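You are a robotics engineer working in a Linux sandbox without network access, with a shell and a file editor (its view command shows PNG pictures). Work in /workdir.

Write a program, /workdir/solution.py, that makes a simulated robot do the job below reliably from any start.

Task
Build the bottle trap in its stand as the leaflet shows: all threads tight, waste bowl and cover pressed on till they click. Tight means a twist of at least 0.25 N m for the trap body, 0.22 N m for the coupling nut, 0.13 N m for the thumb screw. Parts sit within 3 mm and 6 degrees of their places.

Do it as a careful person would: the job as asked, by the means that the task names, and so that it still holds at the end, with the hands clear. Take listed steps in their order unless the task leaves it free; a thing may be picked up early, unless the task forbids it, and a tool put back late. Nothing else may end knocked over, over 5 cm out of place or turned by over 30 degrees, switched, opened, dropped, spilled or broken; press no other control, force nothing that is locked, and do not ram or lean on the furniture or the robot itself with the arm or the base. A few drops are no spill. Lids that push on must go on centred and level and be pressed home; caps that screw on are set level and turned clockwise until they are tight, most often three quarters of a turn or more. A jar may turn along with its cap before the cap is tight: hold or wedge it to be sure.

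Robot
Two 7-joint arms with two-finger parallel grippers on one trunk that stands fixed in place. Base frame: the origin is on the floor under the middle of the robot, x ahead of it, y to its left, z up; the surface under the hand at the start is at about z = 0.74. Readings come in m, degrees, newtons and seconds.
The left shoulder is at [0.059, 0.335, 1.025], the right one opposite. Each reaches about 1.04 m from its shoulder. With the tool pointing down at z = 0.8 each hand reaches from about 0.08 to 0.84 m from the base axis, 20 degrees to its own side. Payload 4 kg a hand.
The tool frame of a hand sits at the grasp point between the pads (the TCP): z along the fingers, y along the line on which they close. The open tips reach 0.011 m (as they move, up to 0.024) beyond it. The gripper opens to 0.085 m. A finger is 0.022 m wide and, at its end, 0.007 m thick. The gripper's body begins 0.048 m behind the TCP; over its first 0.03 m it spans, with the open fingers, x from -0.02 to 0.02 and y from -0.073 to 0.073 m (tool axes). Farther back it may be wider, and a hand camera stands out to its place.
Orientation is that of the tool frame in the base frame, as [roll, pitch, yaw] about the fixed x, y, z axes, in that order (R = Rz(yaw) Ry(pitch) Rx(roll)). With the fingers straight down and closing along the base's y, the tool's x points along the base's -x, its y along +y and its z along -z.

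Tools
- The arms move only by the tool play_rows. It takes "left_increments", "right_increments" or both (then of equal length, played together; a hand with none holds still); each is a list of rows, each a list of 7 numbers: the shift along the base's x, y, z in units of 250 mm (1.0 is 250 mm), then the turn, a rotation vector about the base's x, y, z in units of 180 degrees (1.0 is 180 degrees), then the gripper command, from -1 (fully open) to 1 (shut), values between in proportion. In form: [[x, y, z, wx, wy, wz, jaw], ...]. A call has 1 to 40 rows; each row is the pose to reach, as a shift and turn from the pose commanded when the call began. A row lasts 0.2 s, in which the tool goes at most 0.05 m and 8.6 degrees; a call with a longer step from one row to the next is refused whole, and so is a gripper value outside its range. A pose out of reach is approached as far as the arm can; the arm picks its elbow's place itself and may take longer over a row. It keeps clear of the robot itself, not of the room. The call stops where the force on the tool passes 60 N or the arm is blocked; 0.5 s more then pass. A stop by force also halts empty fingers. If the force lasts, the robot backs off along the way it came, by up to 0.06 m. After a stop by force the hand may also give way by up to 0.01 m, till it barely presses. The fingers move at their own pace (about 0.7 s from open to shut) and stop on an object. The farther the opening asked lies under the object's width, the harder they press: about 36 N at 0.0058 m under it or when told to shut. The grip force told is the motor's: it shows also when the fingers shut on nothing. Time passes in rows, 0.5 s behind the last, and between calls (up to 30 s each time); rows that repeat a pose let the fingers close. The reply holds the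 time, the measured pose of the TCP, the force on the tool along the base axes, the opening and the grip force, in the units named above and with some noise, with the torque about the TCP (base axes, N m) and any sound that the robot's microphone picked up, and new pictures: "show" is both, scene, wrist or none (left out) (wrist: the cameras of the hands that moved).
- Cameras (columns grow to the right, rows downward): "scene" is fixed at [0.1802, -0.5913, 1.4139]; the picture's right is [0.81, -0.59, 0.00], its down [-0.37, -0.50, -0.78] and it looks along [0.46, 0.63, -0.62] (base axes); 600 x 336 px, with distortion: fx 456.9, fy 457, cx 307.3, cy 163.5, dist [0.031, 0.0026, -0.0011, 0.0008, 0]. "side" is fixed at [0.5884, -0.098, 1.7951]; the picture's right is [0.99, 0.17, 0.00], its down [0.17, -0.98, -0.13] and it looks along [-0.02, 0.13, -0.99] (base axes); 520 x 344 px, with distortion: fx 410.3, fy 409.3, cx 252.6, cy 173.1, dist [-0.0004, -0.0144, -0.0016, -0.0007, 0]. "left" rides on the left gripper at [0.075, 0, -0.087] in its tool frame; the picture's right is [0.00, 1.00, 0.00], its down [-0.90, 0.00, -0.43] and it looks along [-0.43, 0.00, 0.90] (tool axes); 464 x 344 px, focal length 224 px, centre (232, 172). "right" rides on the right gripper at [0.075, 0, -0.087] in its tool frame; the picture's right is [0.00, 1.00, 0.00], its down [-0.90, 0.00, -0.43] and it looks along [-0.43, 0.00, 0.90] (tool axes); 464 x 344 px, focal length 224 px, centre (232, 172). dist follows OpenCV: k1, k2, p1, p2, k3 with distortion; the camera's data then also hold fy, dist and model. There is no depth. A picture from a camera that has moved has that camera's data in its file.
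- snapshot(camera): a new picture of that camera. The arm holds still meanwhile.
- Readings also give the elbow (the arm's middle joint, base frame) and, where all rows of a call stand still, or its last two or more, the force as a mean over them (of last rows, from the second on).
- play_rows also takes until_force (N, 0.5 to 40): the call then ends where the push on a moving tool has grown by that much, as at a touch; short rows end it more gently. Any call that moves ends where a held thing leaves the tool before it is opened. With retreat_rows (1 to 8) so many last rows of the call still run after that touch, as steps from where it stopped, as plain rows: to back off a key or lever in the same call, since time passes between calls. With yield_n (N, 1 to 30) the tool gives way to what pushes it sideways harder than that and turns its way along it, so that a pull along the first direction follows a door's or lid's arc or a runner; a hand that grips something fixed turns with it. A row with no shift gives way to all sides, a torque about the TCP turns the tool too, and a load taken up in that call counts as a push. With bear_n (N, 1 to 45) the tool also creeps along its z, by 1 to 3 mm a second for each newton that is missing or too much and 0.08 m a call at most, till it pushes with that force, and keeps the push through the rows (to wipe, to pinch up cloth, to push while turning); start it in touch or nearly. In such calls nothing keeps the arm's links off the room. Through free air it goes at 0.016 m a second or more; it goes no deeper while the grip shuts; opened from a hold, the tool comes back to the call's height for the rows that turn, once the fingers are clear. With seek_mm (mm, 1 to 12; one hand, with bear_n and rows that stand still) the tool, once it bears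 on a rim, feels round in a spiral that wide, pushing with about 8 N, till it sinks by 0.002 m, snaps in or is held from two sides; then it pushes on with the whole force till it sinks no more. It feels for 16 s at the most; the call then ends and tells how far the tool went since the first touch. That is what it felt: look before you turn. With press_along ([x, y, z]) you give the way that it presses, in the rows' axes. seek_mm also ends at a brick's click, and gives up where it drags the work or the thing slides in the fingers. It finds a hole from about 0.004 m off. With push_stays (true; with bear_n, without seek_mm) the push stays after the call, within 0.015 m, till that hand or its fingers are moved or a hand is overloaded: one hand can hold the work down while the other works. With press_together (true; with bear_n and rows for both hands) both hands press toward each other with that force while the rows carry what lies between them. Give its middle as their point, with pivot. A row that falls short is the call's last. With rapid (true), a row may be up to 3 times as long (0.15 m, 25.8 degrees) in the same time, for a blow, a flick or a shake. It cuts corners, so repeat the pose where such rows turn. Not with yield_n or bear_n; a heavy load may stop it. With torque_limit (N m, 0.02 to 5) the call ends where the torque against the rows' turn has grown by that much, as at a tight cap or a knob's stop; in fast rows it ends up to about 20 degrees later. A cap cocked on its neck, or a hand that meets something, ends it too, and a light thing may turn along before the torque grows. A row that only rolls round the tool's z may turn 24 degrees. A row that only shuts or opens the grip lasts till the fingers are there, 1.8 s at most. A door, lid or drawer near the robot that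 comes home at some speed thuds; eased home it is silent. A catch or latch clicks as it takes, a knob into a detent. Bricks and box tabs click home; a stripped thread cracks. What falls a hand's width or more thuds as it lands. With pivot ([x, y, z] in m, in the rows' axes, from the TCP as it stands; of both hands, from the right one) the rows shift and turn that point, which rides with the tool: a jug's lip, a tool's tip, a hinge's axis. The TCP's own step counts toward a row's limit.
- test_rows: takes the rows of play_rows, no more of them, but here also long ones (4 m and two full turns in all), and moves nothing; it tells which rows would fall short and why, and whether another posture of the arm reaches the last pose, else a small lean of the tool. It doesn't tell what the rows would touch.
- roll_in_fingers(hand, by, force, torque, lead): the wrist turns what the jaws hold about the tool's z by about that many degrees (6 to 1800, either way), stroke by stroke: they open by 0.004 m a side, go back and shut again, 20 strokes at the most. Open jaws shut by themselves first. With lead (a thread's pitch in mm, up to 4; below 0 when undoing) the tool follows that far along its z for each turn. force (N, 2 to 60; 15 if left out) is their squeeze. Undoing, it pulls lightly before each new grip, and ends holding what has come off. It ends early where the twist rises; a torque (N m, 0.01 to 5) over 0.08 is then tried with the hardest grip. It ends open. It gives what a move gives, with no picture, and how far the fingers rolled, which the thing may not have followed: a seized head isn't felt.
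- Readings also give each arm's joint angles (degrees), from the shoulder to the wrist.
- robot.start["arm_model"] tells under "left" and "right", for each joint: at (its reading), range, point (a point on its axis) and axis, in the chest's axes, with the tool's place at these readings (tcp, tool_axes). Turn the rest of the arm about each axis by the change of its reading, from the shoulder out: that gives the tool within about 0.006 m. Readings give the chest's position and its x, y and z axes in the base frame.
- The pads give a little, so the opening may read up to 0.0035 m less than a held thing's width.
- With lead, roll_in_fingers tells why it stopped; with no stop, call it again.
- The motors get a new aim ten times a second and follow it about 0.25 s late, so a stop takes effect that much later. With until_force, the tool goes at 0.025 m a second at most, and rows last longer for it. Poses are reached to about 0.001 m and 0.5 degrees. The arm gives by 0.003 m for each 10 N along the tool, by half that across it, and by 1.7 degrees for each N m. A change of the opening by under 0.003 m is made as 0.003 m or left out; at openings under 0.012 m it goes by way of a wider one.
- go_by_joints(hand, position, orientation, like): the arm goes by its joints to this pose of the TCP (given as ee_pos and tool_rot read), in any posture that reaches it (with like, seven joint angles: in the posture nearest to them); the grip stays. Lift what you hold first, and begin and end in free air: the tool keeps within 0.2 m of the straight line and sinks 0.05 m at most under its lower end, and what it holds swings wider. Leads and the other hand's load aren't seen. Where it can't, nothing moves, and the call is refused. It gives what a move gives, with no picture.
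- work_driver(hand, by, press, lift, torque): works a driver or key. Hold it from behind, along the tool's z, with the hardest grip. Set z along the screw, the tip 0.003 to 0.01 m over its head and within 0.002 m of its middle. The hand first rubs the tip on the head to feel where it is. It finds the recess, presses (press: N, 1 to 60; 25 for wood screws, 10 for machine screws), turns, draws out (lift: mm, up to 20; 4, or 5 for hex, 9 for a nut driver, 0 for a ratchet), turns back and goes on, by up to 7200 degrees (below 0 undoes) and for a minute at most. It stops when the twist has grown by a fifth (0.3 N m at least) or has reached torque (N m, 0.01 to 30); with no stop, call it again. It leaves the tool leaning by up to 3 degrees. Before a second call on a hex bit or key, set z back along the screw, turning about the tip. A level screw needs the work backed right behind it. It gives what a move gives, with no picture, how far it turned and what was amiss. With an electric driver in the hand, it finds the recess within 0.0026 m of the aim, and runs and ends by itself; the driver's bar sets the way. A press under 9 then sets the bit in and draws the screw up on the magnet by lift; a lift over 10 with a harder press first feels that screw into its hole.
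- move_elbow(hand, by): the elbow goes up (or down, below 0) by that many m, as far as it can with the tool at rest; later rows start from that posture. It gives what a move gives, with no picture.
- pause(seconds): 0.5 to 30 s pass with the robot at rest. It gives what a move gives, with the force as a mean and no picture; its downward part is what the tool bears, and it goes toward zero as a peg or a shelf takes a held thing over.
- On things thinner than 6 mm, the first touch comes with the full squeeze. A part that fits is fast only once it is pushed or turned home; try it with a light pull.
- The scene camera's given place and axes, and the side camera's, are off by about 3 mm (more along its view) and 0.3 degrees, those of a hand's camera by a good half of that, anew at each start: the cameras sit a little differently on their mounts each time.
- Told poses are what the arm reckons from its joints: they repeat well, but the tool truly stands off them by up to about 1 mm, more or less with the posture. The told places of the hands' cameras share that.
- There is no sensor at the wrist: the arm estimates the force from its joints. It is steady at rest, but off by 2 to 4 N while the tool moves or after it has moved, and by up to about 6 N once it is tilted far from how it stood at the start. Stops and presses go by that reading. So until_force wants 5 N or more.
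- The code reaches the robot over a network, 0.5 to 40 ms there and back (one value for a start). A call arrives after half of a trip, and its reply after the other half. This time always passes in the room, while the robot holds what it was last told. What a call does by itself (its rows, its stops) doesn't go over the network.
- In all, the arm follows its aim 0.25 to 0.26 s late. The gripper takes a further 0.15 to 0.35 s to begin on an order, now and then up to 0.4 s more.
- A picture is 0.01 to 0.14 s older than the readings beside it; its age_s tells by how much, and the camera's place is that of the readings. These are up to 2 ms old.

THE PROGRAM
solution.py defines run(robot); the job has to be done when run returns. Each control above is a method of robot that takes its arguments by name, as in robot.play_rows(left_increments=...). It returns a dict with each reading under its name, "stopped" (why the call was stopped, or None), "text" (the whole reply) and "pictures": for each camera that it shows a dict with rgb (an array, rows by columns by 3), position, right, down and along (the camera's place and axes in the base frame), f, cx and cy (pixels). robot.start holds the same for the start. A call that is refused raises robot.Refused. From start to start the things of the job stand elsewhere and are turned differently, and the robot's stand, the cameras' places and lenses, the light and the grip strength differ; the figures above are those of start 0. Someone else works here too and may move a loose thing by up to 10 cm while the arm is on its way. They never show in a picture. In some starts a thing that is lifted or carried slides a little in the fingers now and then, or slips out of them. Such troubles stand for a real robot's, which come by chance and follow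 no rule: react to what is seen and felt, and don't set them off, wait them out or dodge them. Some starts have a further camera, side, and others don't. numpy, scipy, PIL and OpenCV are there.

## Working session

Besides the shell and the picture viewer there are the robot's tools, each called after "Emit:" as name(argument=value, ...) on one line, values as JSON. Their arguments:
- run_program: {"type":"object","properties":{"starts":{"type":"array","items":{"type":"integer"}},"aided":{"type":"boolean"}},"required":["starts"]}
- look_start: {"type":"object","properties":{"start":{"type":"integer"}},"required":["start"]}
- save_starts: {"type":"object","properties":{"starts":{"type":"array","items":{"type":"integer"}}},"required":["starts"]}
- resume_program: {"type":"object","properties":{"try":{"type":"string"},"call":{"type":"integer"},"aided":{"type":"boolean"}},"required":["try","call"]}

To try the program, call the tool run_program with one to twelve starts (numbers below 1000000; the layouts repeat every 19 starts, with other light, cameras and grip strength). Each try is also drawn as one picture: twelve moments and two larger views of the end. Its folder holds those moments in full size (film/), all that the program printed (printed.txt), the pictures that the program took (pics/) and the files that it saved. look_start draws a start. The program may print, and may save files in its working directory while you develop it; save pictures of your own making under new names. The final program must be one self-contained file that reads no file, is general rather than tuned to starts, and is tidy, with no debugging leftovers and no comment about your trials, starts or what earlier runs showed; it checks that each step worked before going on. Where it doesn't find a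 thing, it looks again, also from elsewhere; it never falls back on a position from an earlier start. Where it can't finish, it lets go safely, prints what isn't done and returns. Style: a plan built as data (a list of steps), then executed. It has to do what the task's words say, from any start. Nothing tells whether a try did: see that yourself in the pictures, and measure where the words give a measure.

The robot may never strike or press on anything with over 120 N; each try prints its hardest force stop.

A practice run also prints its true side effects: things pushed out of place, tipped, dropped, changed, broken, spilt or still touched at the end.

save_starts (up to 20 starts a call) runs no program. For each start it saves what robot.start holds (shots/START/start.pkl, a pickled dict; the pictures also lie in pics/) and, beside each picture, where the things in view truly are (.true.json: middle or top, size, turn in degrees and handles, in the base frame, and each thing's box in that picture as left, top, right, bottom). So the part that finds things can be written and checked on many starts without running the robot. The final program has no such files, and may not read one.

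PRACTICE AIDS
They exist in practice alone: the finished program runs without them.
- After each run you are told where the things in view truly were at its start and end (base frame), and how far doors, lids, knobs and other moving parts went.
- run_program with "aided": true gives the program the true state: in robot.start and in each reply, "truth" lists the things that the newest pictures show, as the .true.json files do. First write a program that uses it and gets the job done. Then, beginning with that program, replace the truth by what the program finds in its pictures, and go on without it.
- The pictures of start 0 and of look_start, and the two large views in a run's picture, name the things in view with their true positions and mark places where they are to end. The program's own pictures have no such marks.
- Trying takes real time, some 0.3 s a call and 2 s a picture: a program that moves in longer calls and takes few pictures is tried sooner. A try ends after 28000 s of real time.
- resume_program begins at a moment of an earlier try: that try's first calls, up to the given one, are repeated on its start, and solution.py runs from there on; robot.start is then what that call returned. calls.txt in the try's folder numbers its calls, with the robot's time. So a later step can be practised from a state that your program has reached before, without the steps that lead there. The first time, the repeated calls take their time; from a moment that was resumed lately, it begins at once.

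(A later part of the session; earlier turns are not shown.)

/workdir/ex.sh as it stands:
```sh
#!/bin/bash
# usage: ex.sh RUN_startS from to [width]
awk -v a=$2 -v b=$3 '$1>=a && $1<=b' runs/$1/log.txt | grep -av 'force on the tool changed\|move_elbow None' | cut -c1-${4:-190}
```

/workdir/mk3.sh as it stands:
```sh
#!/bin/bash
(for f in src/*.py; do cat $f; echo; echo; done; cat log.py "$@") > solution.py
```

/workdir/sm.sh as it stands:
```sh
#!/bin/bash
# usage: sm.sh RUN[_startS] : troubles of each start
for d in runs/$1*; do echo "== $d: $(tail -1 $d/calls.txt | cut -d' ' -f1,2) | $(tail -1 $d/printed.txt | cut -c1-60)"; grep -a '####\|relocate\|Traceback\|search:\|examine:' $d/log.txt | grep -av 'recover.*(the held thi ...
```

View /workdir/v/a.png

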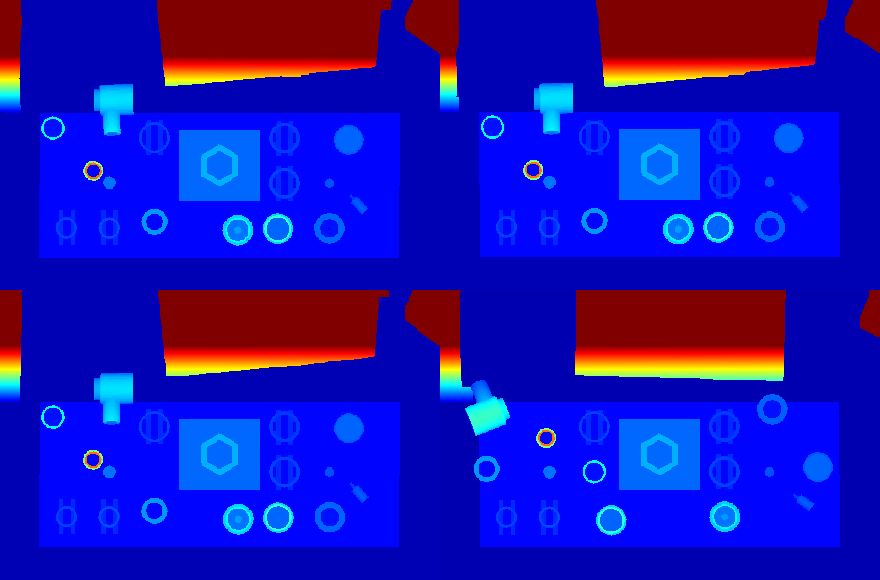

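```bash
cd /workdir && ./mk3.sh && python -c "import solution"
```

```text
(no output)
```

Emit:
run_program(starts=[110,111,112,113,114,115,116,117,118,119], aided=true)

```text
start 110: the program ran to its end; ended at 1784 s after 1271 calls; force stops 0; side effects: none; picture: runs/068_start110/film.png
truly, at the start (base frame, m): trap cup middle [0.461, 0.081, 0.785], turned -90.0 degrees; hair sieve middle [0.545, 0.116, 0.78], turned -60.0 degrees; cup seal middle [0.641, 0.081, 0.765], turned -90.0 degrees; dip pipe middle [0.454, -0.037, 0.819], turned 178.0 degrees; pipe washer middle [0.461, 0.171, 0.766], turned -90.0 degrees; slip ring middle [0.461, 0.256, 0.765], turned -90.0 degrees; waste gasket middle [0.551, -0.179, 0.765], turned -90.0 degrees; fibre washer middle [0.641, -0.179, 0.765], turned -90.0 degrees; waste strainer middle [0.49, -0.359, 0.765], turned -153.0 degrees; trap body middle [0.644, 0.208, 0.781], turned 67.0 degrees; coupling nut middle [0.551, 0.256, 0.77], turned -90.0 degrees; waste bowl middle [0.458, -0.138, 0.78], turned -27.0 degrees; thumb screw middle [0.517, -0.292, 0.765], turned 56.0 degrees; waste cover middle [0.624, -0.317, 0.765], turned -123.0 degrees; fudge box middle [0.596, -0.462, 0.749], turned -3.0 degrees; brown mailer left inner wall middle [0.508, -0.533, 0.741], turned to 0.0 degrees (shut 90.0, open 0.0)
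truly, at the end (base frame, m): trap cup middle [0.587, -0.048, 0.805], turned -153.0 degrees; hair sieve middle [0.587, -0.048, 0.819], turned -128.0 degrees; cup seal middle [0.587, -0.048, 0.818], turned -135.0 degrees; dip pipe middle [0.587, -0.048, 0.888], turned -138.0 degrees; pipe washer middle [0.586, -0.047, 0.903], turned -110.0 degrees; slip ring middle [0.586, -0.048, 0.909], turned -115.0 degrees; waste gasket middle [0.586, -0.048, 0.976], turned -98.0 degrees; fibre washer middle [0.586, -0.048, 0.981], turned 37.0 degrees; waste strainer middle [0.586, -0.048, 0.976], turned -104.0 degrees; trap body middle [0.587, -0.068, 0.859], turned -89.0 degrees; coupling nut middle [0.587, -0.048, 0.901], turned 176.0 degrees; waste bowl middle [0.587, -0.048, 0.958], turned 28.0 degrees; thumb screw middle [0.587, -0.048, 0.979], turned 88.0 degrees; waste cover middle [0.587, -0.048, 0.999], turned -33.0 degrees; cup divider middle [0.593, 0.584, 0.806], turned -90.0 degrees; brown mailer left front ear middle [0.419, -0.611, 0.741], turned to -0.0 degrees (shut 90.0, open 0.0)
truly, parts that move: brown mailer left inner wall turns from 90 (shut) to 0 (open) degrees: 0 at the start, 0 to 0 on the way, 0 at the end; brown mailer left wall top turns from 90 (shut) to 0 (open) degrees: 0 at the start, 0 to 0 on the way, 0 at the end; brown mailer left front ear turns from 90 (shut) to 0 (open) degrees: -0 at the start, -0 to -0 on the way, -0 at the end
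The bottle trap is built.

start 111: the program ran to its end; ended at 1698 s after 1236 calls; force stops 0; side effects: none; picture: runs/068_start111/film.png
truly, at the start (base frame, m): trap cup middle [0.461, 0.181, 0.785], turned -90.0 degrees; hair sieve middle [0.551, 0.181, 0.78], turned -90.0 degrees; cup seal middle [0.641, 0.181, 0.765], turned -90.0 degrees; dip pipe middle [0.632, 0.396, 0.819], turned 87.0 degrees; pipe washer middle [0.461, 0.271, 0.766], turned -90.0 degrees; slip ring middle [0.461, 0.356, 0.765], turned -90.0 degrees; waste gasket middle [0.551, -0.079, 0.765], turned -90.0 degrees; fibre washer middle [0.641, -0.079, 0.765], turned -90.0 degrees; waste strainer middle [0.458, 0.028, 0.765], turned -60.0 degrees; trap body middle [0.667, 0.309, 0.779], turned 4.0 degrees; coupling nut middle [0.571, 0.4, 0.77], turned -3.0 degrees; waste bowl middle [0.482, -0.252, 0.78], turned 30.0 degrees; thumb screw middle [0.458, -0.182, 0.765], turned 78.0 degrees; waste cover middle [0.678, -0.196, 0.765], turned 42.0 degrees; trap stand middle [0.586, 0.051, 0.773], turned -90.0 degrees; trap parts board middle [0.546, 0.051, 0.759], turned -90.0 degrees
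truly, at the end (base frame, m): trap cup middle [0.587, 0.05, 0.805], turned -153.0 degrees; hair sieve middle [0.587, 0.051, 0.819], turned -170.0 degrees; cup seal middle [0.587, 0.05, 0.818], turned -110.0 degrees; dip pipe middle [0.588, 0.05, 0.888], turned -7.0 degrees; pipe washer middle [0.588, 0.05, 0.903], turned -142.0 degrees; slip ring middle [0.587, 0.05, 0.909], turned 116.0 degrees; waste gasket middle [0.587, 0.05, 0.976], turned -113.0 degrees; fibre washer middle [0.587, 0.05, 0.981], turned -90.0 degrees; waste strainer middle [0.587, 0.05, 0.976], turned -120.0 degrees; trap body middle [0.588, 0.03, 0.859], turned -88.0 degrees; coupling nut middle [0.588, 0.05, 0.901], turned -111.0 degrees; waste bowl middle [0.588, 0.05, 0.958], turned 133.0 degrees; thumb screw middle [0.588, 0.05, 0.979], turned 73.0 degrees; waste cover middle [0.588, 0.05, 0.999], turned 117.0 degrees; brown mailer left front ear middle [0.419, -0.511, 0.741], turned to -0.0 degrees (shut 90.0, open 0.0); cup divider middle [0.593, 0.684, 0.806], turned -90.0 degrees
truly, parts that move: brown mailer left front ear turns from 90 (shut) to 0 (open) degrees: -0 at the start, -0 to -0 on the way, -0 at the end; brown mailer left wall top turns from 90 (shut) to 0 (open) degrees: 0 at the start, 0 to 0 on the way, 0 at the end; brown mailer front wall turns from 90 (shut) to 0 (open) degrees: 0 at the start, 0 to 0 on the way, 0 at the end; brown mailer left inner wall turns from 90 (shut) to 0 (open) degrees: 0 at the start, 0 to 0 on the way, 0 at the end; brown mailer left outer wall turns from 90 (shut) to 0 (open) degrees: -0 at the start, -0 to -0 on the way, -0 at the end
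The bottle trap is built.

start 112: the program ran to its end; ended at 1579 s after 1151 calls; force stops 0; side effects: none; picture: runs/068_start112/film.png
truly, at the start (base frame, m): trap cup middle [0.461, 0.081, 0.785], turned -90.0 degrees; hair sieve middle [0.454, -0.027, 0.78], turned -120.0 degrees; cup seal middle [0.641, 0.081, 0.765], turned -90.0 degrees; dip pipe middle [0.551, 0.171, 0.819], turned -90.0 degrees; pipe washer middle [0.461, 0.171, 0.766], turned -90.0 degrees; slip ring middle [0.461, 0.256, 0.765], turned -90.0 degrees; waste gasket middle [0.551, -0.179, 0.765], turned -90.0 degrees; fibre washer middle [0.641, -0.179, 0.765], turned -90.0 degrees; waste strainer middle [0.461, -0.269, 0.765], turned -90.0 degrees; trap body middle [0.693, 0.248, 0.776], turned -43.0 degrees; coupling nut middle [0.563, 0.089, 0.77], turned -140.0 degrees; waste bowl middle [0.548, -0.264, 0.78], turned -31.0 degrees; thumb screw middle [0.6, -0.353, 0.765], turned -27.0 degrees; waste cover middle [0.67, -0.287, 0.765], turned 8.0 degrees; trap stand middle [0.586, -0.049, 0.773], turned -90.0 degrees; trap parts board middle [0.546, -0.049, 0.759], turned -90.0 degrees
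truly, at the end (base frame, m): trap cup middle [0.587, -0.047, 0.805], turned -152.0 degrees; hair sieve middle [0.587, -0.047, 0.819], turned -78.0 degrees; cup seal middle [0.587, -0.047, 0.818], turned 140.0 degrees; dip pipe middle [0.586, -0.047, 0.888], turned -162.0 degrees; pipe washer middle [0.586, -0.048, 0.903], turned -117.0 degrees; slip ring middle [0.586, -0.048, 0.909], turned -127.0 degrees; waste gasket middle [0.586, -0.047, 0.976], turned -97.0 degrees; fibre washer middle [0.586, -0.047, 0.981], turned -97.0 degrees; waste strainer middle [0.586, -0.047, 0.976], turned -38.0 degrees; trap body middle [0.587, -0.067, 0.859], turned -89.0 degrees; coupling nut middle [0.587, -0.047, 0.901], turned -101.0 degrees; waste bowl middle [0.586, -0.047, 0.958], turned 42.0 degrees; thumb screw middle [0.586, -0.047, 0.979], turned 106.0 degrees; waste cover middle [0.586, -0.047, 0.999], turned 54.0 degrees; cup divider middle [0.593, 0.584, 0.806], turned -90.0 degrees; brown mailer left front ear middle [0.42, -0.611, 0.741], turned to -0.0 degrees (shut 90.0, open 0.0)
truly, parts that move: brown mailer left inner wall turns from 90 (shut) to 0 (open) degrees: 0 at the start, 0 to 0 on the way, 0 at the end; brown mailer left wall top turns from 90 (shut) to 0 (open) degrees: 0 at the start, 0 to 0 on the way, 0 at the end; brown mailer left front ear turns from 90 (shut) to 0 (open) degrees: -0 at the start, -0 to -0 on the way, -0 at the end
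The bottle trap is built.

start 113: the program ran to its end; ended at 1840 s after 1288 calls; force stops 0; side effects: none; picture: runs/068_start113/film.png
truly, at the start (base frame, m): trap cup middle [0.455, 0.065, 0.785], turned 151.0 degrees; hair sieve middle [0.537, 0.108, 0.78], turned 76.0 degrees; cup seal middle [0.641, 0.081, 0.765], turned -90.0 degrees; dip pipe middle [0.528, 0.193, 0.819], turned -95.0 degrees; pipe washer middle [0.461, 0.171, 0.766], turned -90.0 degrees; slip ring middle [0.461, 0.256, 0.765], turned -90.0 degrees; waste gasket middle [0.551, -0.179, 0.765], turned -90.0 degrees; fibre washer middle [0.641, -0.179, 0.765], turned -90.0 degrees; waste strainer middle [0.461, -0.269, 0.765], turned -90.0 degrees; trap body middle [0.64, 0.192, 0.781], turned -126.0 degrees; coupling nut middle [0.611, 0.299, 0.77], turned -55.0 degrees; waste bowl middle [0.452, -0.057, 0.78], turned 79.0 degrees; thumb screw middle [0.456, -0.2, 0.765], turned 23.0 degrees; waste cover middle [0.55, -0.327, 0.765], turned 69.0 degrees; trap stand middle [0.586, -0.049, 0.773], turned -90.0 degrees; trap parts board middle [0.546, -0.049, 0.759], turned -90.0 degrees
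truly, at the end (base frame, m): trap cup middle [0.587, -0.048, 0.805], turned 88.0 degrees; hair sieve middle [0.587, -0.047, 0.819], turned 18.0 degrees; cup seal middle [0.587, -0.047, 0.818], turned -107.0 degrees; dip pipe middle [0.586, -0.048, 0.888], turned -176.0 degrees; pipe washer middle [0.586, -0.048, 0.903], turned -119.0 degrees; slip ring middle [0.586, -0.048, 0.909], turned -127.0 degrees; waste gasket middle [0.586, -0.048, 0.976], turned -101.0 degrees; fibre washer middle [0.586, -0.048, 0.981], turned -78.0 degrees; waste strainer middle [0.586, -0.048, 0.976], turned -18.0 degrees; trap body middle [0.587, -0.068, 0.859], turned -88.0 degrees; coupling nut middle [0.587, -0.048, 0.901], turned -164.0 degrees; waste bowl middle [0.586, -0.048, 0.958], turned 79.0 degrees; thumb screw middle [0.586, -0.048, 0.979], turned -42.0 degrees; waste cover middle [0.586, -0.048, 0.999], turned -171.0 degrees; cup divider middle [0.593, 0.584, 0.806], turned -90.0 degrees; brown mailer left front ear middle [0.42, -0.611, 0.741], turned to -0.0 degrees (shut 90.0, open 0.0)
truly, parts that move: brown mailer left inner wall turns from 90 (shut) to 0 (open) degrees: 0 at the start, 0 to 0 on the way, 0 at the end; brown mailer left wall top turns from 90 (shut) to 0 (open) degrees: 0 at the start, 0 to 0 on the way, 0 at the end; brown mailer left front ear turns from 90 (shut) to 0 (open) degrees: -0 at the start, -0 to -0 on the way, -0 at the end; brown mailer left outer wall turns from 90 (shut) to 0 (open) degrees: -0 at the start, -0 to -0 on the way, -0 at the end
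The bottle trap is built.

start 114: the program ran to its end; ended at 1975 s after 1449 calls; force stops 0; side effects: none; picture: runs/068_start114/film.png
truly, at the start (base frame, m): trap cup middle [0.511, 0.181, 0.785], turned -90.0 degrees; hair sieve middle [0.601, 0.181, 0.78], turned -90.0 degrees; cup seal middle [0.691, 0.181, 0.765], turned -90.0 degrees; dip pipe middle [0.513, 0.086, 0.819], turned -21.0 degrees; pipe washer middle [0.511, 0.271, 0.766], turned -90.0 degrees; slip ring middle [0.511, 0.356, 0.765], turned -90.0 degrees; waste gasket middle [0.601, -0.079, 0.765], turned -90.0 degrees; fibre washer middle [0.691, -0.079, 0.765], turned -90.0 degrees; waste strainer middle [0.553, -0.219, 0.765], turned 159.0 degrees; trap body middle [0.691, 0.291, 0.794], turned 90.0 degrees; coupling nut middle [0.576, 0.321, 0.77], turned 169.0 degrees; waste bowl middle [0.511, -0.079, 0.78], turned -90.0 degrees; thumb screw middle [0.705, -0.267, 0.765], turned -179.0 degrees; waste cover middle [0.638, -0.216, 0.765], turned 0.0 degrees; trap parts board middle [0.596, 0.051, 0.759], turned -90.0 degrees; trap stand middle [0.636, 0.051, 0.773], turned -90.0 degrees
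truly, at the end (base frame, m): trap cup middle [0.638, 0.05, 0.805], turned -150.0 degrees; hair sieve middle [0.638, 0.05, 0.819], turned -167.0 degrees; cup seal middle [0.638, 0.05, 0.818], turned -92.0 degrees; dip pipe middle [0.638, 0.05, 0.888], turned -83.0 degrees; pipe washer middle [0.638, 0.049, 0.903], turned -136.0 degrees; slip ring middle [0.639, 0.049, 0.909], turned -122.0 degrees; waste gasket middle [0.638, 0.05, 0.976], turned -106.0 degrees; fibre washer middle [0.638, 0.05, 0.981], turned -106.0 degrees; waste strainer middle [0.637, 0.05, 0.976], turned -158.0 degrees; trap body middle [0.64, 0.03, 0.859], turned -84.0 degrees; coupling nut middle [0.638, 0.05, 0.901], turned 88.0 degrees; waste bowl middle [0.638, 0.049, 0.958], turned -134.0 degrees; thumb screw middle [0.638, 0.049, 0.979], turned 104.0 degrees; waste cover middle [0.638, 0.049, 0.999], turned 79.0 degrees; brown mailer left front ear middle [0.469, -0.511, 0.741], turned to -0.0 degrees (shut 90.0, open 0.0); brown mailer front wall middle [0.468, -0.627, 0.741], turned to 0.0 degrees (shut 90.0, open 0.0)
truly, parts that move: brown mailer left front ear turns from 90 (shut) to 0 (open) degrees: -0 at the start, -0 to -0 on the way, -0 at the end; brown mailer left wall top turns from 90 (shut) to 0 (open) degrees: 0 at the start, 0 to 0 on the way, 0 at the end; brown mailer front wall turns from 90 (shut) to 0 (open) degrees: 0 at the start, 0 to 0 on the way, 0 at the end; brown mailer left inner wall turns from 90 (shut) to 0 (open) degrees: 0 at the start, 0 to 0 on the way, 0 at the end
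The bottle trap is built.

start 115: the program ran to its end; ended at 1850 s after 1403 calls; force stops 0; side effects: none; picture: runs/068_start115/film.png
truly, at the start (base frame, m): trap cup middle [0.459, -0.011, 0.785], turned -23.0 degrees; hair sieve middle [0.491, 0.117, 0.78], turned 179.0 degrees; cup seal middle [0.641, 0.131, 0.765], turned -90.0 degrees; dip pipe middle [0.547, 0.255, 0.819], turned 146.0 degrees; pipe washer middle [0.461, 0.221, 0.766], turned -90.0 degrees; slip ring middle [0.461, 0.306, 0.765], turned -90.0 degrees; waste gasket middle [0.551, -0.129, 0.765], turned -90.0 degrees; fibre washer middle [0.641, -0.129, 0.765], turned -90.0 degrees; waste strainer middle [0.487, -0.256, 0.765], turned -54.0 degrees; trap body middle [0.641, 0.241, 0.794], turned 90.0 degrees; coupling nut middle [0.641, 0.339, 0.77], turned 60.0 degrees; waste bowl middle [0.461, -0.129, 0.78], turned -90.0 degrees; thumb screw middle [0.662, -0.206, 0.765], turned 86.0 degrees; waste cover middle [0.632, -0.294, 0.765], turned -54.0 degrees; trap stand middle [0.586, 0.001, 0.773], turned -90.0 degrees; trap parts board middle [0.546, 0.001, 0.759], turned -90.0 degrees
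truly, at the end (base frame, m): trap cup middle [0.587, 0.0, 0.805], turned -91.0 degrees; hair sieve middle [0.587, 0.0, 0.819], turned 121.0 degrees; cup seal middle [0.587, 0.0, 0.818], turned -109.0 degrees; dip pipe middle [0.588, 0.0, 0.888], turned 66.0 degrees; pipe washer middle [0.587, 0.0, 0.903], turned -140.0 degrees; slip ring middle [0.588, -0.001, 0.909], turned -123.0 degrees; waste gasket middle [0.587, -0.001, 0.976], turned -94.0 degrees; fibre washer middle [0.587, 0.0, 0.981], turned -94.0 degrees; waste strainer middle [0.588, 0.0, 0.976], turned 0.0 degrees; trap body middle [0.589, -0.02, 0.859], turned -85.0 degrees; coupling nut middle [0.587, 0.0, 0.901], turned -47.0 degrees; waste bowl middle [0.588, 0.0, 0.958], turned -31.0 degrees; thumb screw middle [0.588, 0.0, 0.979], turned -113.0 degrees; waste cover middle [0.588, 0.0, 0.999], turned 12.0 degrees; cup divider middle [0.593, 0.634, 0.806], turned -90.0 degrees; brown mailer left front ear middle [0.419, -0.561, 0.741], turned to -0.0 degrees (shut 90.0, open 0.0)
truly, parts that move: brown mailer left inner wall turns from 90 (shut) to 0 (open) degrees: 0 at the start, 0 to 0 on the way, 0 at the end; brown mailer left wall top turns from 90 (shut) to 0 (open) degrees: 0 at the start, 0 to 0 on the way, 0 at the end; brown mailer left front ear turns from 90 (shut) to 0 (open) degrees: -0 at the start, -0 to -0 on the way, -0 at the end; brown mailer left outer wall turns from 90 (shut) to 0 (open) degrees: -0 at the start, -0 to -0 on the way, -0 at the end
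The bottle trap is built.

start 116: the program ran to its end; ended at 1727 s after 1254 calls; force stops 0; side effects: none; picture: runs/068_start116/film.png
truly, at the start (base frame, m): trap cup middle [0.461, 0.181, 0.785], turned -90.0 degrees; hair sieve middle [0.551, 0.181, 0.78], turned -90.0 degrees; cup seal middle [0.641, 0.181, 0.765], turned -90.0 degrees; dip pipe middle [0.623, 0.267, 0.819], turned -53.0 degrees; pipe washer middle [0.461, 0.271, 0.766], turned -90.0 degrees; slip ring middle [0.461, 0.356, 0.765], turned -90.0 degrees; waste gasket middle [0.551, -0.079, 0.765], turned -90.0 degrees; fibre washer middle [0.641, -0.079, 0.765], turned -90.0 degrees; waste strainer middle [0.456, -0.228, 0.765], turned 28.0 degrees; trap body middle [0.637, 0.352, 0.781], turned -2.0 degrees; coupling nut middle [0.543, 0.391, 0.77], turned -122.0 degrees; waste bowl middle [0.461, -0.079, 0.78], turned -90.0 degrees; thumb screw middle [0.477, 0.039, 0.765], turned 21.0 degrees; waste cover middle [0.667, -0.196, 0.765], turned 148.0 degrees; trap stand middle [0.586, 0.051, 0.773], turned -90.0 degrees; trap parts board middle [0.546, 0.051, 0.759], turned -90.0 degrees
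truly, at the end (base frame, m): trap cup middle [0.588, 0.051, 0.805], turned -152.0 degrees; hair sieve middle [0.588, 0.051, 0.819], turned -167.0 degrees; cup seal middle [0.588, 0.051, 0.818], turned -104.0 degrees; dip pipe middle [0.588, 0.05, 0.888], turned -115.0 degrees; pipe washer middle [0.588, 0.051, 0.903], turned -138.0 degrees; slip ring middle [0.588, 0.05, 0.909], turned 114.0 degrees; waste gasket middle [0.588, 0.05, 0.976], turned -105.0 degrees; fibre washer middle [0.588, 0.05, 0.981], turned -82.0 degrees; waste strainer middle [0.588, 0.05, 0.976], turned 92.0 degrees; trap body middle [0.588, 0.031, 0.859], turned -89.0 degrees; coupling nut middle [0.588, 0.051, 0.901], turned 130.0 degrees; waste bowl middle [0.588, 0.05, 0.958], turned -137.0 degrees; thumb screw middle [0.588, 0.05, 0.979], turned -15.0 degrees; waste cover middle [0.588, 0.05, 0.999], turned -137.0 degrees; brown mailer left front ear middle [0.419, -0.511, 0.741], turned to -0.0 degrees (shut 90.0, open 0.0); cup divider middle [0.593, 0.684, 0.806], turned -90.0 degrees
truly, parts that move: brown mailer left front ear turns from 90 (shut) to 0 (open) degrees: -0 at the start, -0 to -0 on the way, -0 at the end; brown mailer left wall top turns from 90 (shut) to 0 (open) degrees: 0 at the start, 0 to 0 on the way, 0 at the end; brown mailer left outer wall turns from 90 (shut) to 0 (open) degrees: -0 at the start, -0 to -0 on the way, -0 at the end; brown mailer left inner wall turns from 90 (shut) to 0 (open) degrees: 0 at the start, 0 to 0 on the way, 0 at the end
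The bottle trap is built.

start 117: the program ran to its end; ended at 2055 s after 1418 calls; force stops 0; side effects: none; picture: runs/068_start117/film.png
truly, at the start (base frame, m): trap cup middle [0.511, 0.081, 0.785], turned -90.0 degrees; hair sieve middle [0.586, 0.11, 0.78], turned -15.0 degrees; cup seal middle [0.691, 0.081, 0.765], turned -90.0 degrees; dip pipe middle [0.601, 0.171, 0.819], turned -90.0 degrees; pipe washer middle [0.511, 0.171, 0.766], turned -90.0 degrees; slip ring middle [0.511, 0.256, 0.765], turned -90.0 degrees; waste gasket middle [0.601, -0.179, 0.765], turned -90.0 degrees; fibre washer middle [0.691, -0.179, 0.765], turned -90.0 degrees; waste strainer middle [0.526, -0.265, 0.765], turned -136.0 degrees; trap body middle [0.679, 0.189, 0.781], turned -93.0 degrees; coupling nut middle [0.686, 0.299, 0.77], turned -109.0 degrees; waste bowl middle [0.685, -0.343, 0.78], turned 93.0 degrees; thumb screw middle [0.53, -0.153, 0.765], turned -88.0 degrees; waste cover middle [0.537, -0.365, 0.765], turned -23.0 degrees; trap stand middle [0.636, -0.049, 0.773], turned -90.0 degrees; trap parts board middle [0.596, -0.049, 0.759], turned -90.0 degrees
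truly, at the end (base frame, m): trap cup middle [0.638, -0.049, 0.805], turned 28.0 degrees; hair sieve middle [0.639, -0.049, 0.819], turned 22.0 degrees; cup seal middle [0.638, -0.049, 0.818], turned -110.0 degrees; dip pipe middle [0.638, -0.048, 0.888], turned -157.0 degrees; pipe washer middle [0.638, -0.048, 0.903], turned -87.0 degrees; slip ring middle [0.638, -0.049, 0.909], turned -112.0 degrees; waste gasket middle [0.639, -0.048, 0.976], turned -99.0 degrees; fibre washer middle [0.638, -0.048, 0.981], turned -98.0 degrees; waste strainer middle [0.638, -0.049, 0.976], turned -85.0 degrees; trap body middle [0.639, -0.069, 0.859], turned -87.0 degrees; coupling nut middle [0.638, -0.049, 0.901], turned 165.0 degrees; waste bowl middle [0.638, -0.048, 0.958], turned -177.0 degrees; thumb screw middle [0.638, -0.048, 0.979], turned 1.0 degrees; waste cover middle [0.638, -0.048, 0.999], turned 62.0 degrees; brown mailer left front ear middle [0.47, -0.611, 0.741], turned to -0.0 degrees (shut 90.0, open 0.0); brown mailer left inner wall middle [0.559, -0.533, 0.741], turned to 0.0 degrees (shut 90.0, open 0.0)
truly, parts that move: brown mailer left inner wall turns from 90 (shut) to 0 (open) degrees: 0 at the start, 0 to 0 on the way, 0 at the end; brown mailer left front ear turns from 90 (shut) to 0 (open) degrees: -0 at the start, -0 to -0 on the way, -0 at the end
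The bottle trap is built.

start 118: the program ran to its end; ended at 1875 s after 1346 calls; force stops 0; side effects: none; picture: runs/068_start118/film.png
truly, at the start (base frame, m): trap cup middle [0.511, 0.081, 0.785], turned -90.0 degrees; hair sieve middle [0.601, 0.081, 0.78], turned -90.0 degrees; cup seal middle [0.691, 0.081, 0.765], turned -90.0 degrees; dip pipe middle [0.601, 0.171, 0.819], turned -90.0 degrees; pipe washer middle [0.511, 0.171, 0.766], turned -90.0 degrees; slip ring middle [0.511, 0.256, 0.765], turned -90.0 degrees; waste gasket middle [0.601, -0.179, 0.765], turned -90.0 degrees; fibre washer middle [0.691, -0.179, 0.765], turned -90.0 degrees; waste strainer middle [0.68, -0.364, 0.765], turned 157.0 degrees; trap body middle [0.693, 0.241, 0.781], turned 77.0 degrees; coupling nut middle [0.595, 0.3, 0.77], turned -111.0 degrees; waste bowl middle [0.704, -0.263, 0.78], turned -169.0 degrees; thumb screw middle [0.64, -0.25, 0.765], turned 5.0 degrees; waste cover middle [0.51, -0.073, 0.765], turned 152.0 degrees; trap stand middle [0.636, -0.049, 0.773], turned -90.0 degrees; trap parts board middle [0.596, -0.049, 0.759], turned -90.0 degrees
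truly, at the end (base frame, m): trap cup middle [0.636, -0.048, 0.805], turned -31.0 degrees; hair sieve middle [0.636, -0.048, 0.819], turned -33.0 degrees; cup seal middle [0.637, -0.048, 0.818], turned -119.0 degrees; dip pipe middle [0.636, -0.048, 0.888], turned -148.0 degrees; pipe washer middle [0.636, -0.047, 0.903], turned -79.0 degrees; slip ring middle [0.636, -0.048, 0.909], turned -124.0 degrees; waste gasket middle [0.636, -0.048, 0.976], turned -93.0 degrees; fibre washer middle [0.636, -0.048, 0.981], turned -93.0 degrees; waste strainer middle [0.636, -0.048, 0.976], turned -133.0 degrees; trap body middle [0.637, -0.068, 0.859], turned -87.0 degrees; coupling nut middle [0.636, -0.048, 0.901], turned 159.0 degrees; waste bowl middle [0.636, -0.048, 0.958], turned -78.0 degrees; thumb screw middle [0.636, -0.048, 0.979], turned 110.0 degrees; waste cover middle [0.636, -0.048, 0.999], turned -89.0 degrees; brown mailer left front ear middle [0.47, -0.611, 0.741], turned to -0.0 degrees (shut 90.0, open 0.0); cup divider middle [0.643, 0.584, 0.806], turned -90.0 degrees
truly, parts that move: brown mailer left inner wall turns from 90 (shut) to 0 (open) degrees: 0 at the start, 0 to 0 on the way, 0 at the end; brown mailer left front ear turns from 90 (shut) to 0 (open) degrees: -0 at the start, -0 to -0 on the way, -0 at the end; brown mailer left wall top turns from 90 (shut) to 0 (open) degrees: 0 at the start, 0 to 0 on the way, 0 at the end
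The bottle trap is built.

start 119: the program ran to its end; ended at 1619 s after 1194 calls; force stops 0; side effects: none; picture: runs/068_start119/film.png
truly, at the start (base frame, m): trap cup middle [0.51, -0.166, 0.785], turned 88.0 degrees; hair sieve middle [0.71, 0.284, 0.78], turned -87.0 degrees; cup seal middle [0.691, 0.081, 0.765], turned -90.0 degrees; dip pipe middle [0.625, 0.203, 0.819], turned -100.0 degrees; pipe washer middle [0.511, 0.171, 0.766], turned -90.0 degrees; slip ring middle [0.511, 0.256, 0.765], turned -90.0 degrees; waste gasket middle [0.601, -0.179, 0.765], turned -90.0 degrees; fibre washer middle [0.691, -0.179, 0.765], turned -90.0 degrees; waste strainer middle [0.511, -0.269, 0.765], turned -90.0 degrees; trap body middle [0.748, 0.163, 0.775], turned -180.0 degrees; coupling nut middle [0.523, 0.08, 0.77], turned 165.0 degrees; waste bowl middle [0.507, -0.086, 0.78], turned -82.0 degrees; thumb screw middle [0.561, -0.326, 0.765], turned -47.0 degrees; waste cover middle [0.688, -0.307, 0.765], turned -170.0 degrees; trap stand middle [0.636, -0.049, 0.773], turned -90.0 degrees; trap parts board middle [0.596, -0.049, 0.759], turned -90.0 degrees
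truly, at the end (base frame, m): trap cup middle [0.637, -0.048, 0.805], turned 148.0 degrees; hair sieve middle [0.638, -0.049, 0.819], turned -168.0 degrees; cup seal middle [0.637, -0.048, 0.818], turned -122.0 degrees; dip pipe middle [0.637, -0.048, 0.888], turned -162.0 degrees; pipe washer middle [0.637, -0.049, 0.903], turned -74.0 degrees; slip ring middle [0.638, -0.048, 0.909], turned -124.0 degrees; waste gasket middle [0.637, -0.048, 0.976], turned -99.0 degrees; fibre washer middle [0.637, -0.048, 0.981], turned -93.0 degrees; waste strainer middle [0.637, -0.048, 0.976], turned -33.0 degrees; trap body middle [0.639, -0.068, 0.859], turned -87.0 degrees; coupling nut middle [0.638, -0.048, 0.901], turned -161.0 degrees; waste bowl middle [0.637, -0.048, 0.958], turned -36.0 degrees; thumb screw middle [0.637, -0.048, 0.979], turned 73.0 degrees; waste cover middle [0.637, -0.048, 0.999], turned -80.0 degrees; brown mailer left front ear middle [0.47, -0.611, 0.741], turned to -0.0 degrees (shut 90.0, open 0.0); cup divider middle [0.643, 0.584, 0.806], turned -90.0 degrees
truly, parts that move: brown mailer left inner wall turns from 90 (shut) to 0 (open) degrees: 0 at the start, 0 to 0 on the way, 0 at the end; brown mailer left front ear turns from 90 (shut) to 0 (open) degrees: -0 at the start, -0 to -0 on the way, -0 at the end
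The bottle trap is built.
```

```bash
cd /workdir; N=60 W=140 ./sm.sh 068 | grep -av "examine: True\|relocate trap body\|Misplacedthe cup seal\|search: \[trap body"; echo; cat runs/06[78]*/log.txt | grep -ao "heard.*" | sed -E 's/[0-9.]+//g' | cut -c1-70 | sort | uniq -c | sort -rn | head
```

```text
== runs/068_start110: 1271 1783.9 | The bottle trap is built.
150 examine: False 0.35/0.62 [585.7 -48.8 828.8] yaw -46.2 tilt 20.1 TRUE [584. -50.] yaw -133.0 tilt 20 z [0.814, 0.846]
819 search: [waste cover, [ 623.4 -317.3 756.4] yaw 0.0 tilt 0.0, TRUE [ 624. -317.] yaw -123.0 tilt 0 z [0.756, 0.775]]
819 moved: waste cover
909 relocate thumb screw, {}
941 search: [thumb screw, [ 496.7 -243.1 764.9] yaw 166.2 tilt 90.0, TRUE [ 493. -264.] yaw 167.0 tilt 90 z [0.755, 0.775]]
== runs/068_start111: 1236 1698.3 | The bottle trap is built.
175 examine: False 0.60/0.59 [586.7 50.3 825.9] yaw -14.9 tilt 13.3 TRUE [586. 50.] yaw -108.0 tilt 13 z [0.818, 0.838]
704 search: [waste bowl, [ 576.8 -241.2 756.2] yaw 0.0 tilt 0.1, TRUE [ 576. -240.] yaw 31.0 tilt 0 z [0.756, 0.804]]
704 moved: waste bowl
== runs/068_start112: 1151 1578.6 | The bottle trap is built.
== runs/068_start113: 1288 1839.7 | The bottle trap is built.
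193 examine: False 0.56/0.48 [585.4 -48. 826.9] yaw -15.4 tilt 9.3 TRUE [586. -49.] yaw -104.0 tilt 11 z [0.819, 0.839]
547 examine: False 0.82/0.55 [585.2 -48.1 944. ] yaw -29.8 tilt 7.6 TRUE [586. -49.] yaw -115.0 tilt 8 z [0.94, 0.953]
547 Misplacedthe pipe washer does not sit right
766 search: [thumb screw, [ 477.6 -195.2 764.8] yaw 95.7 tilt 90.0, TRUE [ 456. -197.] yaw 93.0 tilt 90 z [0.754, 0.776]]
766 moved: thumb screw
785 search: [thumb screw, [ 477.7 -195. 764.8] yaw 95.5 tilt 90.0, TRUE [ 456. -197.] yaw 93.0 tilt 90 z [0.754, 0.776]]
785 moved: thumb screw
== runs/068_start114: 1449 1974.5 | The bottle trap is built.
192 examine: False 0.71/0.61 [635.8 50.3 826.6] yaw -0.1 tilt 10.0 TRUE [636. 50.] yaw -91.0 tilt 10 z [0.819, 0.838]
222 examine: False 0.68/0.61 [635.9 50.7 821.6] yaw 0.5 tilt 7.4 TRUE [637. 51.] yaw -92.0 tilt 8 z [0.815, 0.832]
885 relocate thumb screw, {}
930 search: [thumb screw, [ 553.1 -290.9 764.8] yaw 35.6 tilt 90.0, TRUE [ 539. -272.] yaw 36.0 tilt 90 z [0.754, 0.775]]
1199 the waste cover has left the fingers
1217 examine: False 0.13/0.76 ABSENT TRUE [ 563. -113.] yaw 76.0 tilt 171 z [0.755, 0.784]
1234 search: [waste cover, [ 562.3 -113.7 775. ] yaw 0.0 tilt 180.0, TRUE [ 563. -113.] yaw 76.0 tilt 171 z [0.755, 0.784]]
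1234 turn_over #### waste cover
1276 the waste cover has left the fingers
1294 examine: False 0.13/0.76 ABSENT TRUE [459. -74.] yaw 148.0 tilt 180 z [0.756, 0.775]
1307 search: [waste cover, [458.5 -74.9 775. ] yaw 0.0 tilt 180.0, TRUE [459. -74.] yaw 148.0 tilt 180 z [0.756, 0.775]]
1307 turn_over #### waste cover
1378 search: [waste cover, [535.4 222.3 756.2] yaw 0.0 tilt 0.0, TRUE [536. 222.] yaw 155.0 tilt 0 z [0.756, 0.775]]
== runs/068_start115: 1403 1850.3 | The bottle trap is built.
111 it fell short
114 it fell short
117 it fell short
120 it fell short
123 it fell short
126 it fell short
129 it fell short
132 it fell short
135 it fell short
138 it fell short
141 it fell short
144 it fell short
147 it fell short
297 examine: False 0.60/0.59 [586.8 0.7 828. ] yaw -16.1 tilt 14.6 TRUE [586. 1.] yaw -107.0 tilt 15 z [0.816, 0.842]
560 examine: False 0.78/0.62 [587. 0.1 921.6] yaw -45.0 tilt 8.7 TRUE [587. 0.] yaw -136.0 tilt 11 z [0.916, 0.932]
560 Misplacedthe pipe washer does not sit right
1004 the thumb screw has left the fingers
1020 examine: False 0.13/0.71 ABSENT TRUE [ 636. -270.] yaw 24.0 tilt 90 z [0.754, 0.776]
1034 search: [thumb screw, [ 631.1 -259.8 756.3] yaw 0.0 tilt 0.0, TRUE [ 636. -270.] yaw 24.0 tilt 90 z [0.754, 0.776]]
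1052 search: [waste cover, [ 627. -317.6 756.3] yaw 0.0 tilt 0.0, TRUE [ 627. -316.] yaw -79.0 tilt 0 z [0.756, 0.775]]
1052 moved: waste cover
1074 search: [thumb screw, [ 645.1 -292. 764.8] yaw 24.8 tilt 90.0, TRUE [ 636. -270.] yaw 24.0 tilt 90 z [0.754, 0.776]]
1074 moved: thumb screw
== runs/068_start116: 1254 1727.0 | The bottle trap is built.
173 examine: False 0.67/0.54 [586.7 51.2 824.7] yaw -14.8 tilt 10.6 TRUE [586. 50.] yaw -102.0 tilt 11 z [0.816, 0.836]
217 relocate dip pipe, {}
260 search: [dip pipe, [573.2 165.7 756.2] yaw -2.2 tilt 0.1, TRUE [573. 165.] yaw -53.0 tilt 0 z [0.756, 0.883]]
== runs/068_start117: 1418 2055.2 | The bottle trap is built.
72 search: [trap cup, [487.4 45. 756.3] yaw 75.0 tilt 0.1, TRUE [487. 46.] yaw -76.0 tilt 0 z [0.756, 0.814]]
72 moved: trap cup
211 examine: False 0.66/0.56 [635.7 -49.3 826.4] yaw -15.3 tilt 13.6 TRUE [635. -49.] yaw -107.0 tilt 15 z [0.815, 0.841]
241 examine: False 0.62/0.56 [636.5 -49.7 827.1] yaw -16.0 tilt 14.4 TRUE [636. -48.] yaw -107.0 tilt 15 z [0.815, 0.841]
345 the trap body has left the fingers
363 examine: False 0.08/0.75 ABSENT TRUE [510. 64.] yaw -95.0 tilt 90 z [0.741, 0.821]
1050 relocate thumb screw, {}
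1083 search: [thumb screw, [ 500.5 -143.5 764.8] yaw 37.8 tilt 90.0, TRUE [ 486. -124.] yaw 40.0 tilt 90 z [0.753, 0.777]]
== runs/068_start118: 1346 1875.4 | The bottle trap is built.
190 examine: False 0.67/0.58 [636.7 -47.3 826.2] yaw -30.0 tilt 11.7 TRUE [636. -49.] yaw -117.0 tilt 12 z [0.818, 0.838]
287 search: [coupling nut, [595.1 301.2 756.4] yaw -0.1 tilt 0.1, TRUE [595. 300.] yaw -111.0 tilt 0 z [0.756, 0.785]]
287 moved: coupling nut
310 search: [coupling nut, [595.3 301.4 756.4] yaw 2.5 tilt 0.1, TRUE [595. 300.] yaw -111.0 tilt 0 z [0.756, 0.785]]
310 moved: coupling nut
== runs/068_start119: 1194 1618.8 | The bottle trap is built.

     38 heard: snap
      2 heard: thud
      1 heard: thud', 'stopped in row  (right hand): the held thing left the t
      1 heard: thud', 'stopped in row  (left hand): the held thing left the to
```

```bash
cd /workdir && for d in runs/06[78]*; do echo "$(basename $d) $(grep -a 'stroke: twist\|bears_twist\|^ *[0-9]* *[0-9.]* *\(screw\|wring\) ====' $d/log.txt | sed -E 's/.*stroke: twist ([-0-9.]+).*/\1/; s/.*bears_twist: (.).*/\1/; s/.*==== (.*)/| \1:/' | tr '\n' ' ')"; done; grep -a "bear_and_roll:\|wring" runs/068_start114/log.txt | tail -12 | cut -c1-190
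```

```text
067_start100 
067_start101 | trap body: 0.00 0.00 0.00 0.00 0.46 0.51 | coupling nut: 0.00 0.00 0.00 0.00 0.28 0.62 0.48 | thumb screw: T T T 
067_start102 | trap body: 0.00 0.00 0.00 0.23 0.67 0.72 | coupling nut: 0.00 0.00 0.00 0.00 0.54 0.43 | thumb screw: T T T 
067_start103 | trap body: 0.00 0.00 0.00 0.00 0.42 0.42 | coupling nut: 0.00 0.00 0.00 0.00 0.32 0.35 | thumb screw: T T T 
067_start104 | trap body: 0.00 0.00 0.00 0.00 0.73 0.60 | coupling nut: 0.00 0.00 0.00 0.00 0.49 0.47 | thumb screw: T T T 
067_start105 | trap body: 0.00 0.00 0.00 0.00 0.64 0.65 | coupling nut: 0.00 0.00 0.00 0.00 0.36 0.60 | thumb screw: T T T 
067_start106 | trap body: 0.00 0.00 0.00 0.00 0.51 0.70 | coupling nut: 0.00 0.00 0.00 0.00 0.47 0.49 | thumb screw: F T T T 
067_start107 | trap body: 0.00 0.00 0.00 0.25 0.63 0.47 | coupling nut: 0.00 0.00 0.00 0.00 0.48 0.44 | thumb screw: T T T 
067_start108 | trap body: 0.00 0.00 0.00 0.00 0.38 0.76 | coupling nut: 0.00 0.00 0.00 0.00 0.37 0.59 | thumb screw: T T T 
067_start109 | trap body: 0.00 0.00 0.00 0.00 0.48 0.68 | coupling nut: 0.00 0.00 0.00 0.47 0.44 | thumb screw: T T T 
068_start110 | trap body: 0.00 0.00 0.00 0.00 0.40 0.59 | coupling nut: 0.00 0.00 0.00 0.00 0.43 0.42 | thumb screw: T T T 
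068_start111 | trap body: 0.00 0.00 0.00 0.00 0.41 0.59 | coupling nut: 0.00 0.00 0.00 0.00 0.37 0.48 | thumb screw: T T T 
068_start112 | trap body: 0.00 0.00 0.00 0.00 0.57 0.70 | coupling nut: 0.00 0.00 0.00 0.00 0.43 0.41 | thumb screw: T T F T 
068_start113 | trap body: 0.00 0.00 0.00 0.00 0.59 0.47 | coupling nut: 0.00 0.00 0.00 0.00 0.63 0.58 | thumb screw: T T T 
068_start114 | trap body: 0.00 0.00 0.00 0.00 0.59 0.55 | coupling nut: 0.00 0.00 0.00 0.00 0.23 0.32 0.33 | thumb screw: T T T 
068_start115 | trap body: 0.00 0.00 0.00 0.00 0.79 0.57 | coupling nut: 0.00 0.00 0.00 0.00 0.42 0.50 | thumb screw: T T T 
068_start116 | trap body: 0.00 0.00 0.00 0.43 0.58 | coupling nut: 0.00 0.00 0.00 0.00 0.22 0.43 0.29 | thumb screw: T T T 
068_start117 | trap body: 0.00 0.00 0.00 0.00 0.43 0.63 | coupling nut: 0.00 0.00 0.00 -0.10 0.37 0.49 | thumb screw: T T T 
068_start118 | trap body: 0.00 0.00 0.00 -0.18 0.59 0.38 | coupling nut: 0.00 0.00 0.00 0.11 0.47 0.42 | thumb screw: T T T 
068_start119 | trap body: 0.00 0.00 0.00 0.00 0.64 0.21 0.64 | coupling nut: 0.00 0.00 0.00 0.00 0.37 0.54 | thumb screw: T T T 
 986 1275.5    wring [-109.0, -140.0, -136.0]
1026 1333.7      bear_and_roll: push 2 left 1890 l [ 636.6   52.3 1017.4] F[3.2 0.4 1. ] T[-0.13  0.3  -0.21] w 27.5 g 0 
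1039 1354.5      bear_and_roll: push 2 left 1620 l [ 637.    51.2 1016.7] F[1.8 1.4 0.1] T[ 0.   -0.09  0.06] w 27.5 g 0 
1048 1371.1      bear_and_roll: push 2 left 1350 l [ 636.4   51.1 1016.3] F[1.3 0.6 1.5] T[-0.16 -0.06 -0.08] w 27.5 g 0 
1056 1388.6      bear_and_roll: push 2 left 1080 l [ 636.9   51.1 1016. ] F[2.6 1.  2.1] T[-0.28  0.24  0.08] w 27.5 g 0 
1069 1408.4      bear_and_roll: push 2 left 810 l [ 637.1   51.  1014.6] F[1.4 1.5 0.3] T[-0.21  0.11  0.05] w 27.5 g 0 
1082 1427.8      bear_and_roll: push 2 left 540 l [ 637.5   51.  1013.8] F[1.2 0.3 1.3] T[-0.23  0.08 -0.06] w 27.5 g 0 
1089 1444.7      bear_and_roll: push 2 left 270 l [ 638.    50.5 1013.7] F[ 3.2 -0.5  1. ] T[-0.05  0.25 -0.03] w 27.5 g 0 
1100 1462.8      bear_and_roll: push 2 left 0 l [ 636.7   51.3 1012.2] F[1.5 0.2 1.1] T[-0.18  0.24  0.11] w 27.5 g 0 
1114 1484.8      bear_and_roll: push 26 left 0 l [ 636.    50.9 1013.4] F[2.5 1.5 1.2] T[-0.25  0.28 -0.09] w 27.5 g 0 [155.0, -148.0, -135.0]
1135 1524.1      bear_and_roll: push 26 left 0 l [ 636.3   50.8 1013.3] F[ 3.1 -0.9  0.7] T[0.06 0.41 0.07] w 27.5 g 0 [143.0, -154.0, -135.0]
1156 1563.4      bear_and_roll: push 26 left 0 l [ 635.6   50.3 1012.5] F[1.3 0.7 2. ] T[ 0.05  0.03 -0.04] w 27.5 g 0 [104.0, -158.0, -135.0]
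```

```bash
cd /workdir && ./ex.sh 068_start115 88 122 330; echo ...; ./ex.sh 068_start115 143 175 330; sed -n 105,120p runs/068_start115/calls.txt | cut -c1-200
```

```text
  88  168.1    feel: True l [585.4   2.4 853.6] F[-1.8 -0.7  0.2] T[ 0.31 -0.17  0.08] w 52.0 g 42 goal [586.4   1.9 837.2] foot 788.1
  94  172.3    check_held: in hand [-1.2 -1.8 66.4] axis [  0.13  -0.18 -57.3 ] | [635.7  28.4 807. ] yaw 58.9 tilt 0.6 TRUE [635.  28.] yaw -151.0 tilt 1 z [0.808, 0.866]
  94  172.3    find_tower: shown 0.82 stand 0.83 yaw -0.0/-90.0 | stand 0.83 [586.    0.8 755.6] yaw -0.0 tilt 0.0 TRUE [586.   1.] yaw -90.0 tilt 0 z [0.756, 0.79]
 104  182.8    feel: True l [585.    2.8 853.6] F[-0.5 -1.   0.4] T[0.29 0.13 0.13] w 51.5 g 40 goal [586.    3.1 838.1] foot 787.1
 110  186.9    check_held: in hand [-2.4 -0.7 65.5] axis [  0.09  -0.18 -57.3 ] | [636.8 -24.3 808.4] yaw 54.9 tilt 0.2 TRUE [636. -24.] yaw 145.0 tilt 0 z [0.808, 0.867]
 110  186.9    find_tower: shown 0.80 stand 0.82 yaw 0.1/-90.0 | stand 0.82 [586.1   0.6 755.6] yaw 0.1 tilt 0.0 TRUE [586.   1.] yaw -90.0 tilt 0 z [0.756, 0.79]
 111  190.1    SHORT l [609.3  -7.8 872.7] F[ 1.  -0.2 -0.3] T[ 0.37  0.25 -0.07] w 51.5 g 40 near 3 7 [607.2  -8.  873.6] gap [2.28 2.06] posture [   0.66   73.14 -152.16] last [586.7   3.1 873.2] [   0.64   69.15 -128.8 ] q [  11.5   81.3 -102.4   49.7   91.   104.8  175.2] elbow [0.47 0.26 1.09] z [-0.   -0.01 -1.  ] []
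 111  190.1  recover #### Trouble('the left hand did not arrive (it fell short)')
 113  192.1    put_away trap cup
 114  193.1      SHORT l [609.9  -5.8 883.6] F[-0.5  0.4 -0.4] T[ 0.15 -0.11 -0.01] w 51.5 g 40 near 0 33 [609.3  -8.  921. ] gap [37.52  0.51] posture [   0.67   79.69 -153.83] last [438.   58.6 968.9] [  0.53  65.58 -21.38] q [  11.5   79.6 -100.6   48.9   88.7  104.5  175.3] elbow [0.47 0.26 1.11] z [-0.   -0.01 -1.  ] []
 114  193.1  recover #### Trouble('the left hand did not arrive (it fell short)')
 116  195.1    put_away trap cup
 117  196.1      SHORT l [608.9  -4.  894.1] F[-0.6 -1.1 -0.7] T[ 0.2  -0.06  0.08] w 51.5 g 40 near 0 33 [609.9  -5.8 926.4] gap [32.42  0.51] posture [   0.67   80.38 -154.14] last [438.   58.6 968.9] [  0.53  65.58 -21.38] q [  11.7   79.3 -102.5   48.4   89.8  106.1  175. ] elbow [0.47 0.26 1.11] z [-0.   -0.01 -1.  ] []
 117  196.1  recover #### Trouble('the left hand did not arrive (it fell short)')
 119  198.1    put_away trap cup
 120  199.1      SHORT l [608.8  -3.3 901.6] F[-0.9 -1.3 -1.7] T[ 0.31 -0.12  0.05] w 51.5 g 41 near 0 33 [609.2  -3.9 931.7] gap [30.11  0.14] posture [   0.67   80.88 -154.54] last [438.   58.6 968.9] [  0.53  65.58 -21.38] q [  11.8   78.6 -102.4   47.9   89.3  106.5  175.3] elbow [0.47 0.26 1.11] z [-0.   -0.01 -1.  ] []
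 120  199.1  recover #### Trouble('the left hand did not arrive (it fell short)')
 122  201.1    put_away trap cup
...
 143  221.9    put_away trap cup
 144  222.8      SHORT l [609.1   8.1 958.7] F[-0.4 -0.3 -2.1] T[0.12 0.03 0.04] w 51.5 g 40 near 0 32 [609.2   6.1 969.3] gap [10.82  0.81] posture [   0.68   86.29 -156.3 ] last [438.   58.6 968.9] [  0.53  65.58 -21.38] q [  12.6   74.2 -105.4   42.2   89.   111.4  175.1] elbow [0.46 0.26 1.14] z [-0.02 -0.02 -1.  ] []
 144  222.8  recover #### Trouble('the left hand did not arrive (it fell short)')
 146  224.8    put_away trap cup
 147  225.8      SHORT l [608.2   9.3 964.8] F[ 0.7 -0.2 -0.9] T[0.14 0.06 0.  ] w 51.5 g 40 near 0 32 [609.1   8.2 969.3] gap [4.77 0.52] posture [   0.68   86.31 -156.91] last [438.   58.6 968.9] [  0.53  65.58 -21.38] q [  12.9   74.1 -106.9   41.5   90.2  112.6  174.9] elbow [0.46 0.25 1.15] z [-0.02 -0.02 -1.  ] []
 147  225.8  recover #### Trouble('the left hand did not arrive (it fell short)')
 149  227.8    put_away trap cup
 155  240.3      check_held: in hand [ 0.8  1.3 64.9] axis [  0.2   -0.16 -57.3 ] | [439.6  57.8 904.4] yaw -110.9 tilt 0.3 TRUE [439.  58.] yaw -22.0 tilt 0 z [0.904, 0.962]
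 157  245.3      feel: True l [436.   61.5 821.7] F[ 0.9 -2.1  0.1] T[0.38 0.16 0.26] w 51.5 g 40 goal [435.3  61.4 817.3] foot 756.7
 157  245.3      let_go  part [436.8  60.2 756.7] yaw -111.7 tilt 0.2
 161  252.0  place ==== trap cup
 161  252.0    pick trap cup left pitch 0 w 52 cost 3.4 posture [ 0.47 41.8  45.8 ] -> [ 0.63 64.66 57.99]
 165  259.6      confirm: 0.74/0.78 [436.4  60.1 756.3] yaw -111.6 tilt 0.1 TRUE [437.  60.] yaw -23.0 tilt 0 z [0.756, 0.814]
 168  261.8      confirm: 0.68/0.78 [436.6  60.1 756.2] yaw -111.6 tilt 0.1 TRUE [437.  60.] yaw -23.0 tilt 0 z [0.756, 0.814]
105 183.5 s play_rows
106 184.2 s play_rows
107 185.0 s play_rows
108 185.9 s play_rows
109 186.9 s pause
110 186.9 s snapshot
111 190.1 s play_rows
112 191.1 s pause
113 192.1 s pause
114 193.1 s play_rows
115 194.1 s pause
116 195.1 s pause
117 196.1 s play_rows
118 197.1 s pause
119 198.1 s pause
120 199.1 s play_rows
```

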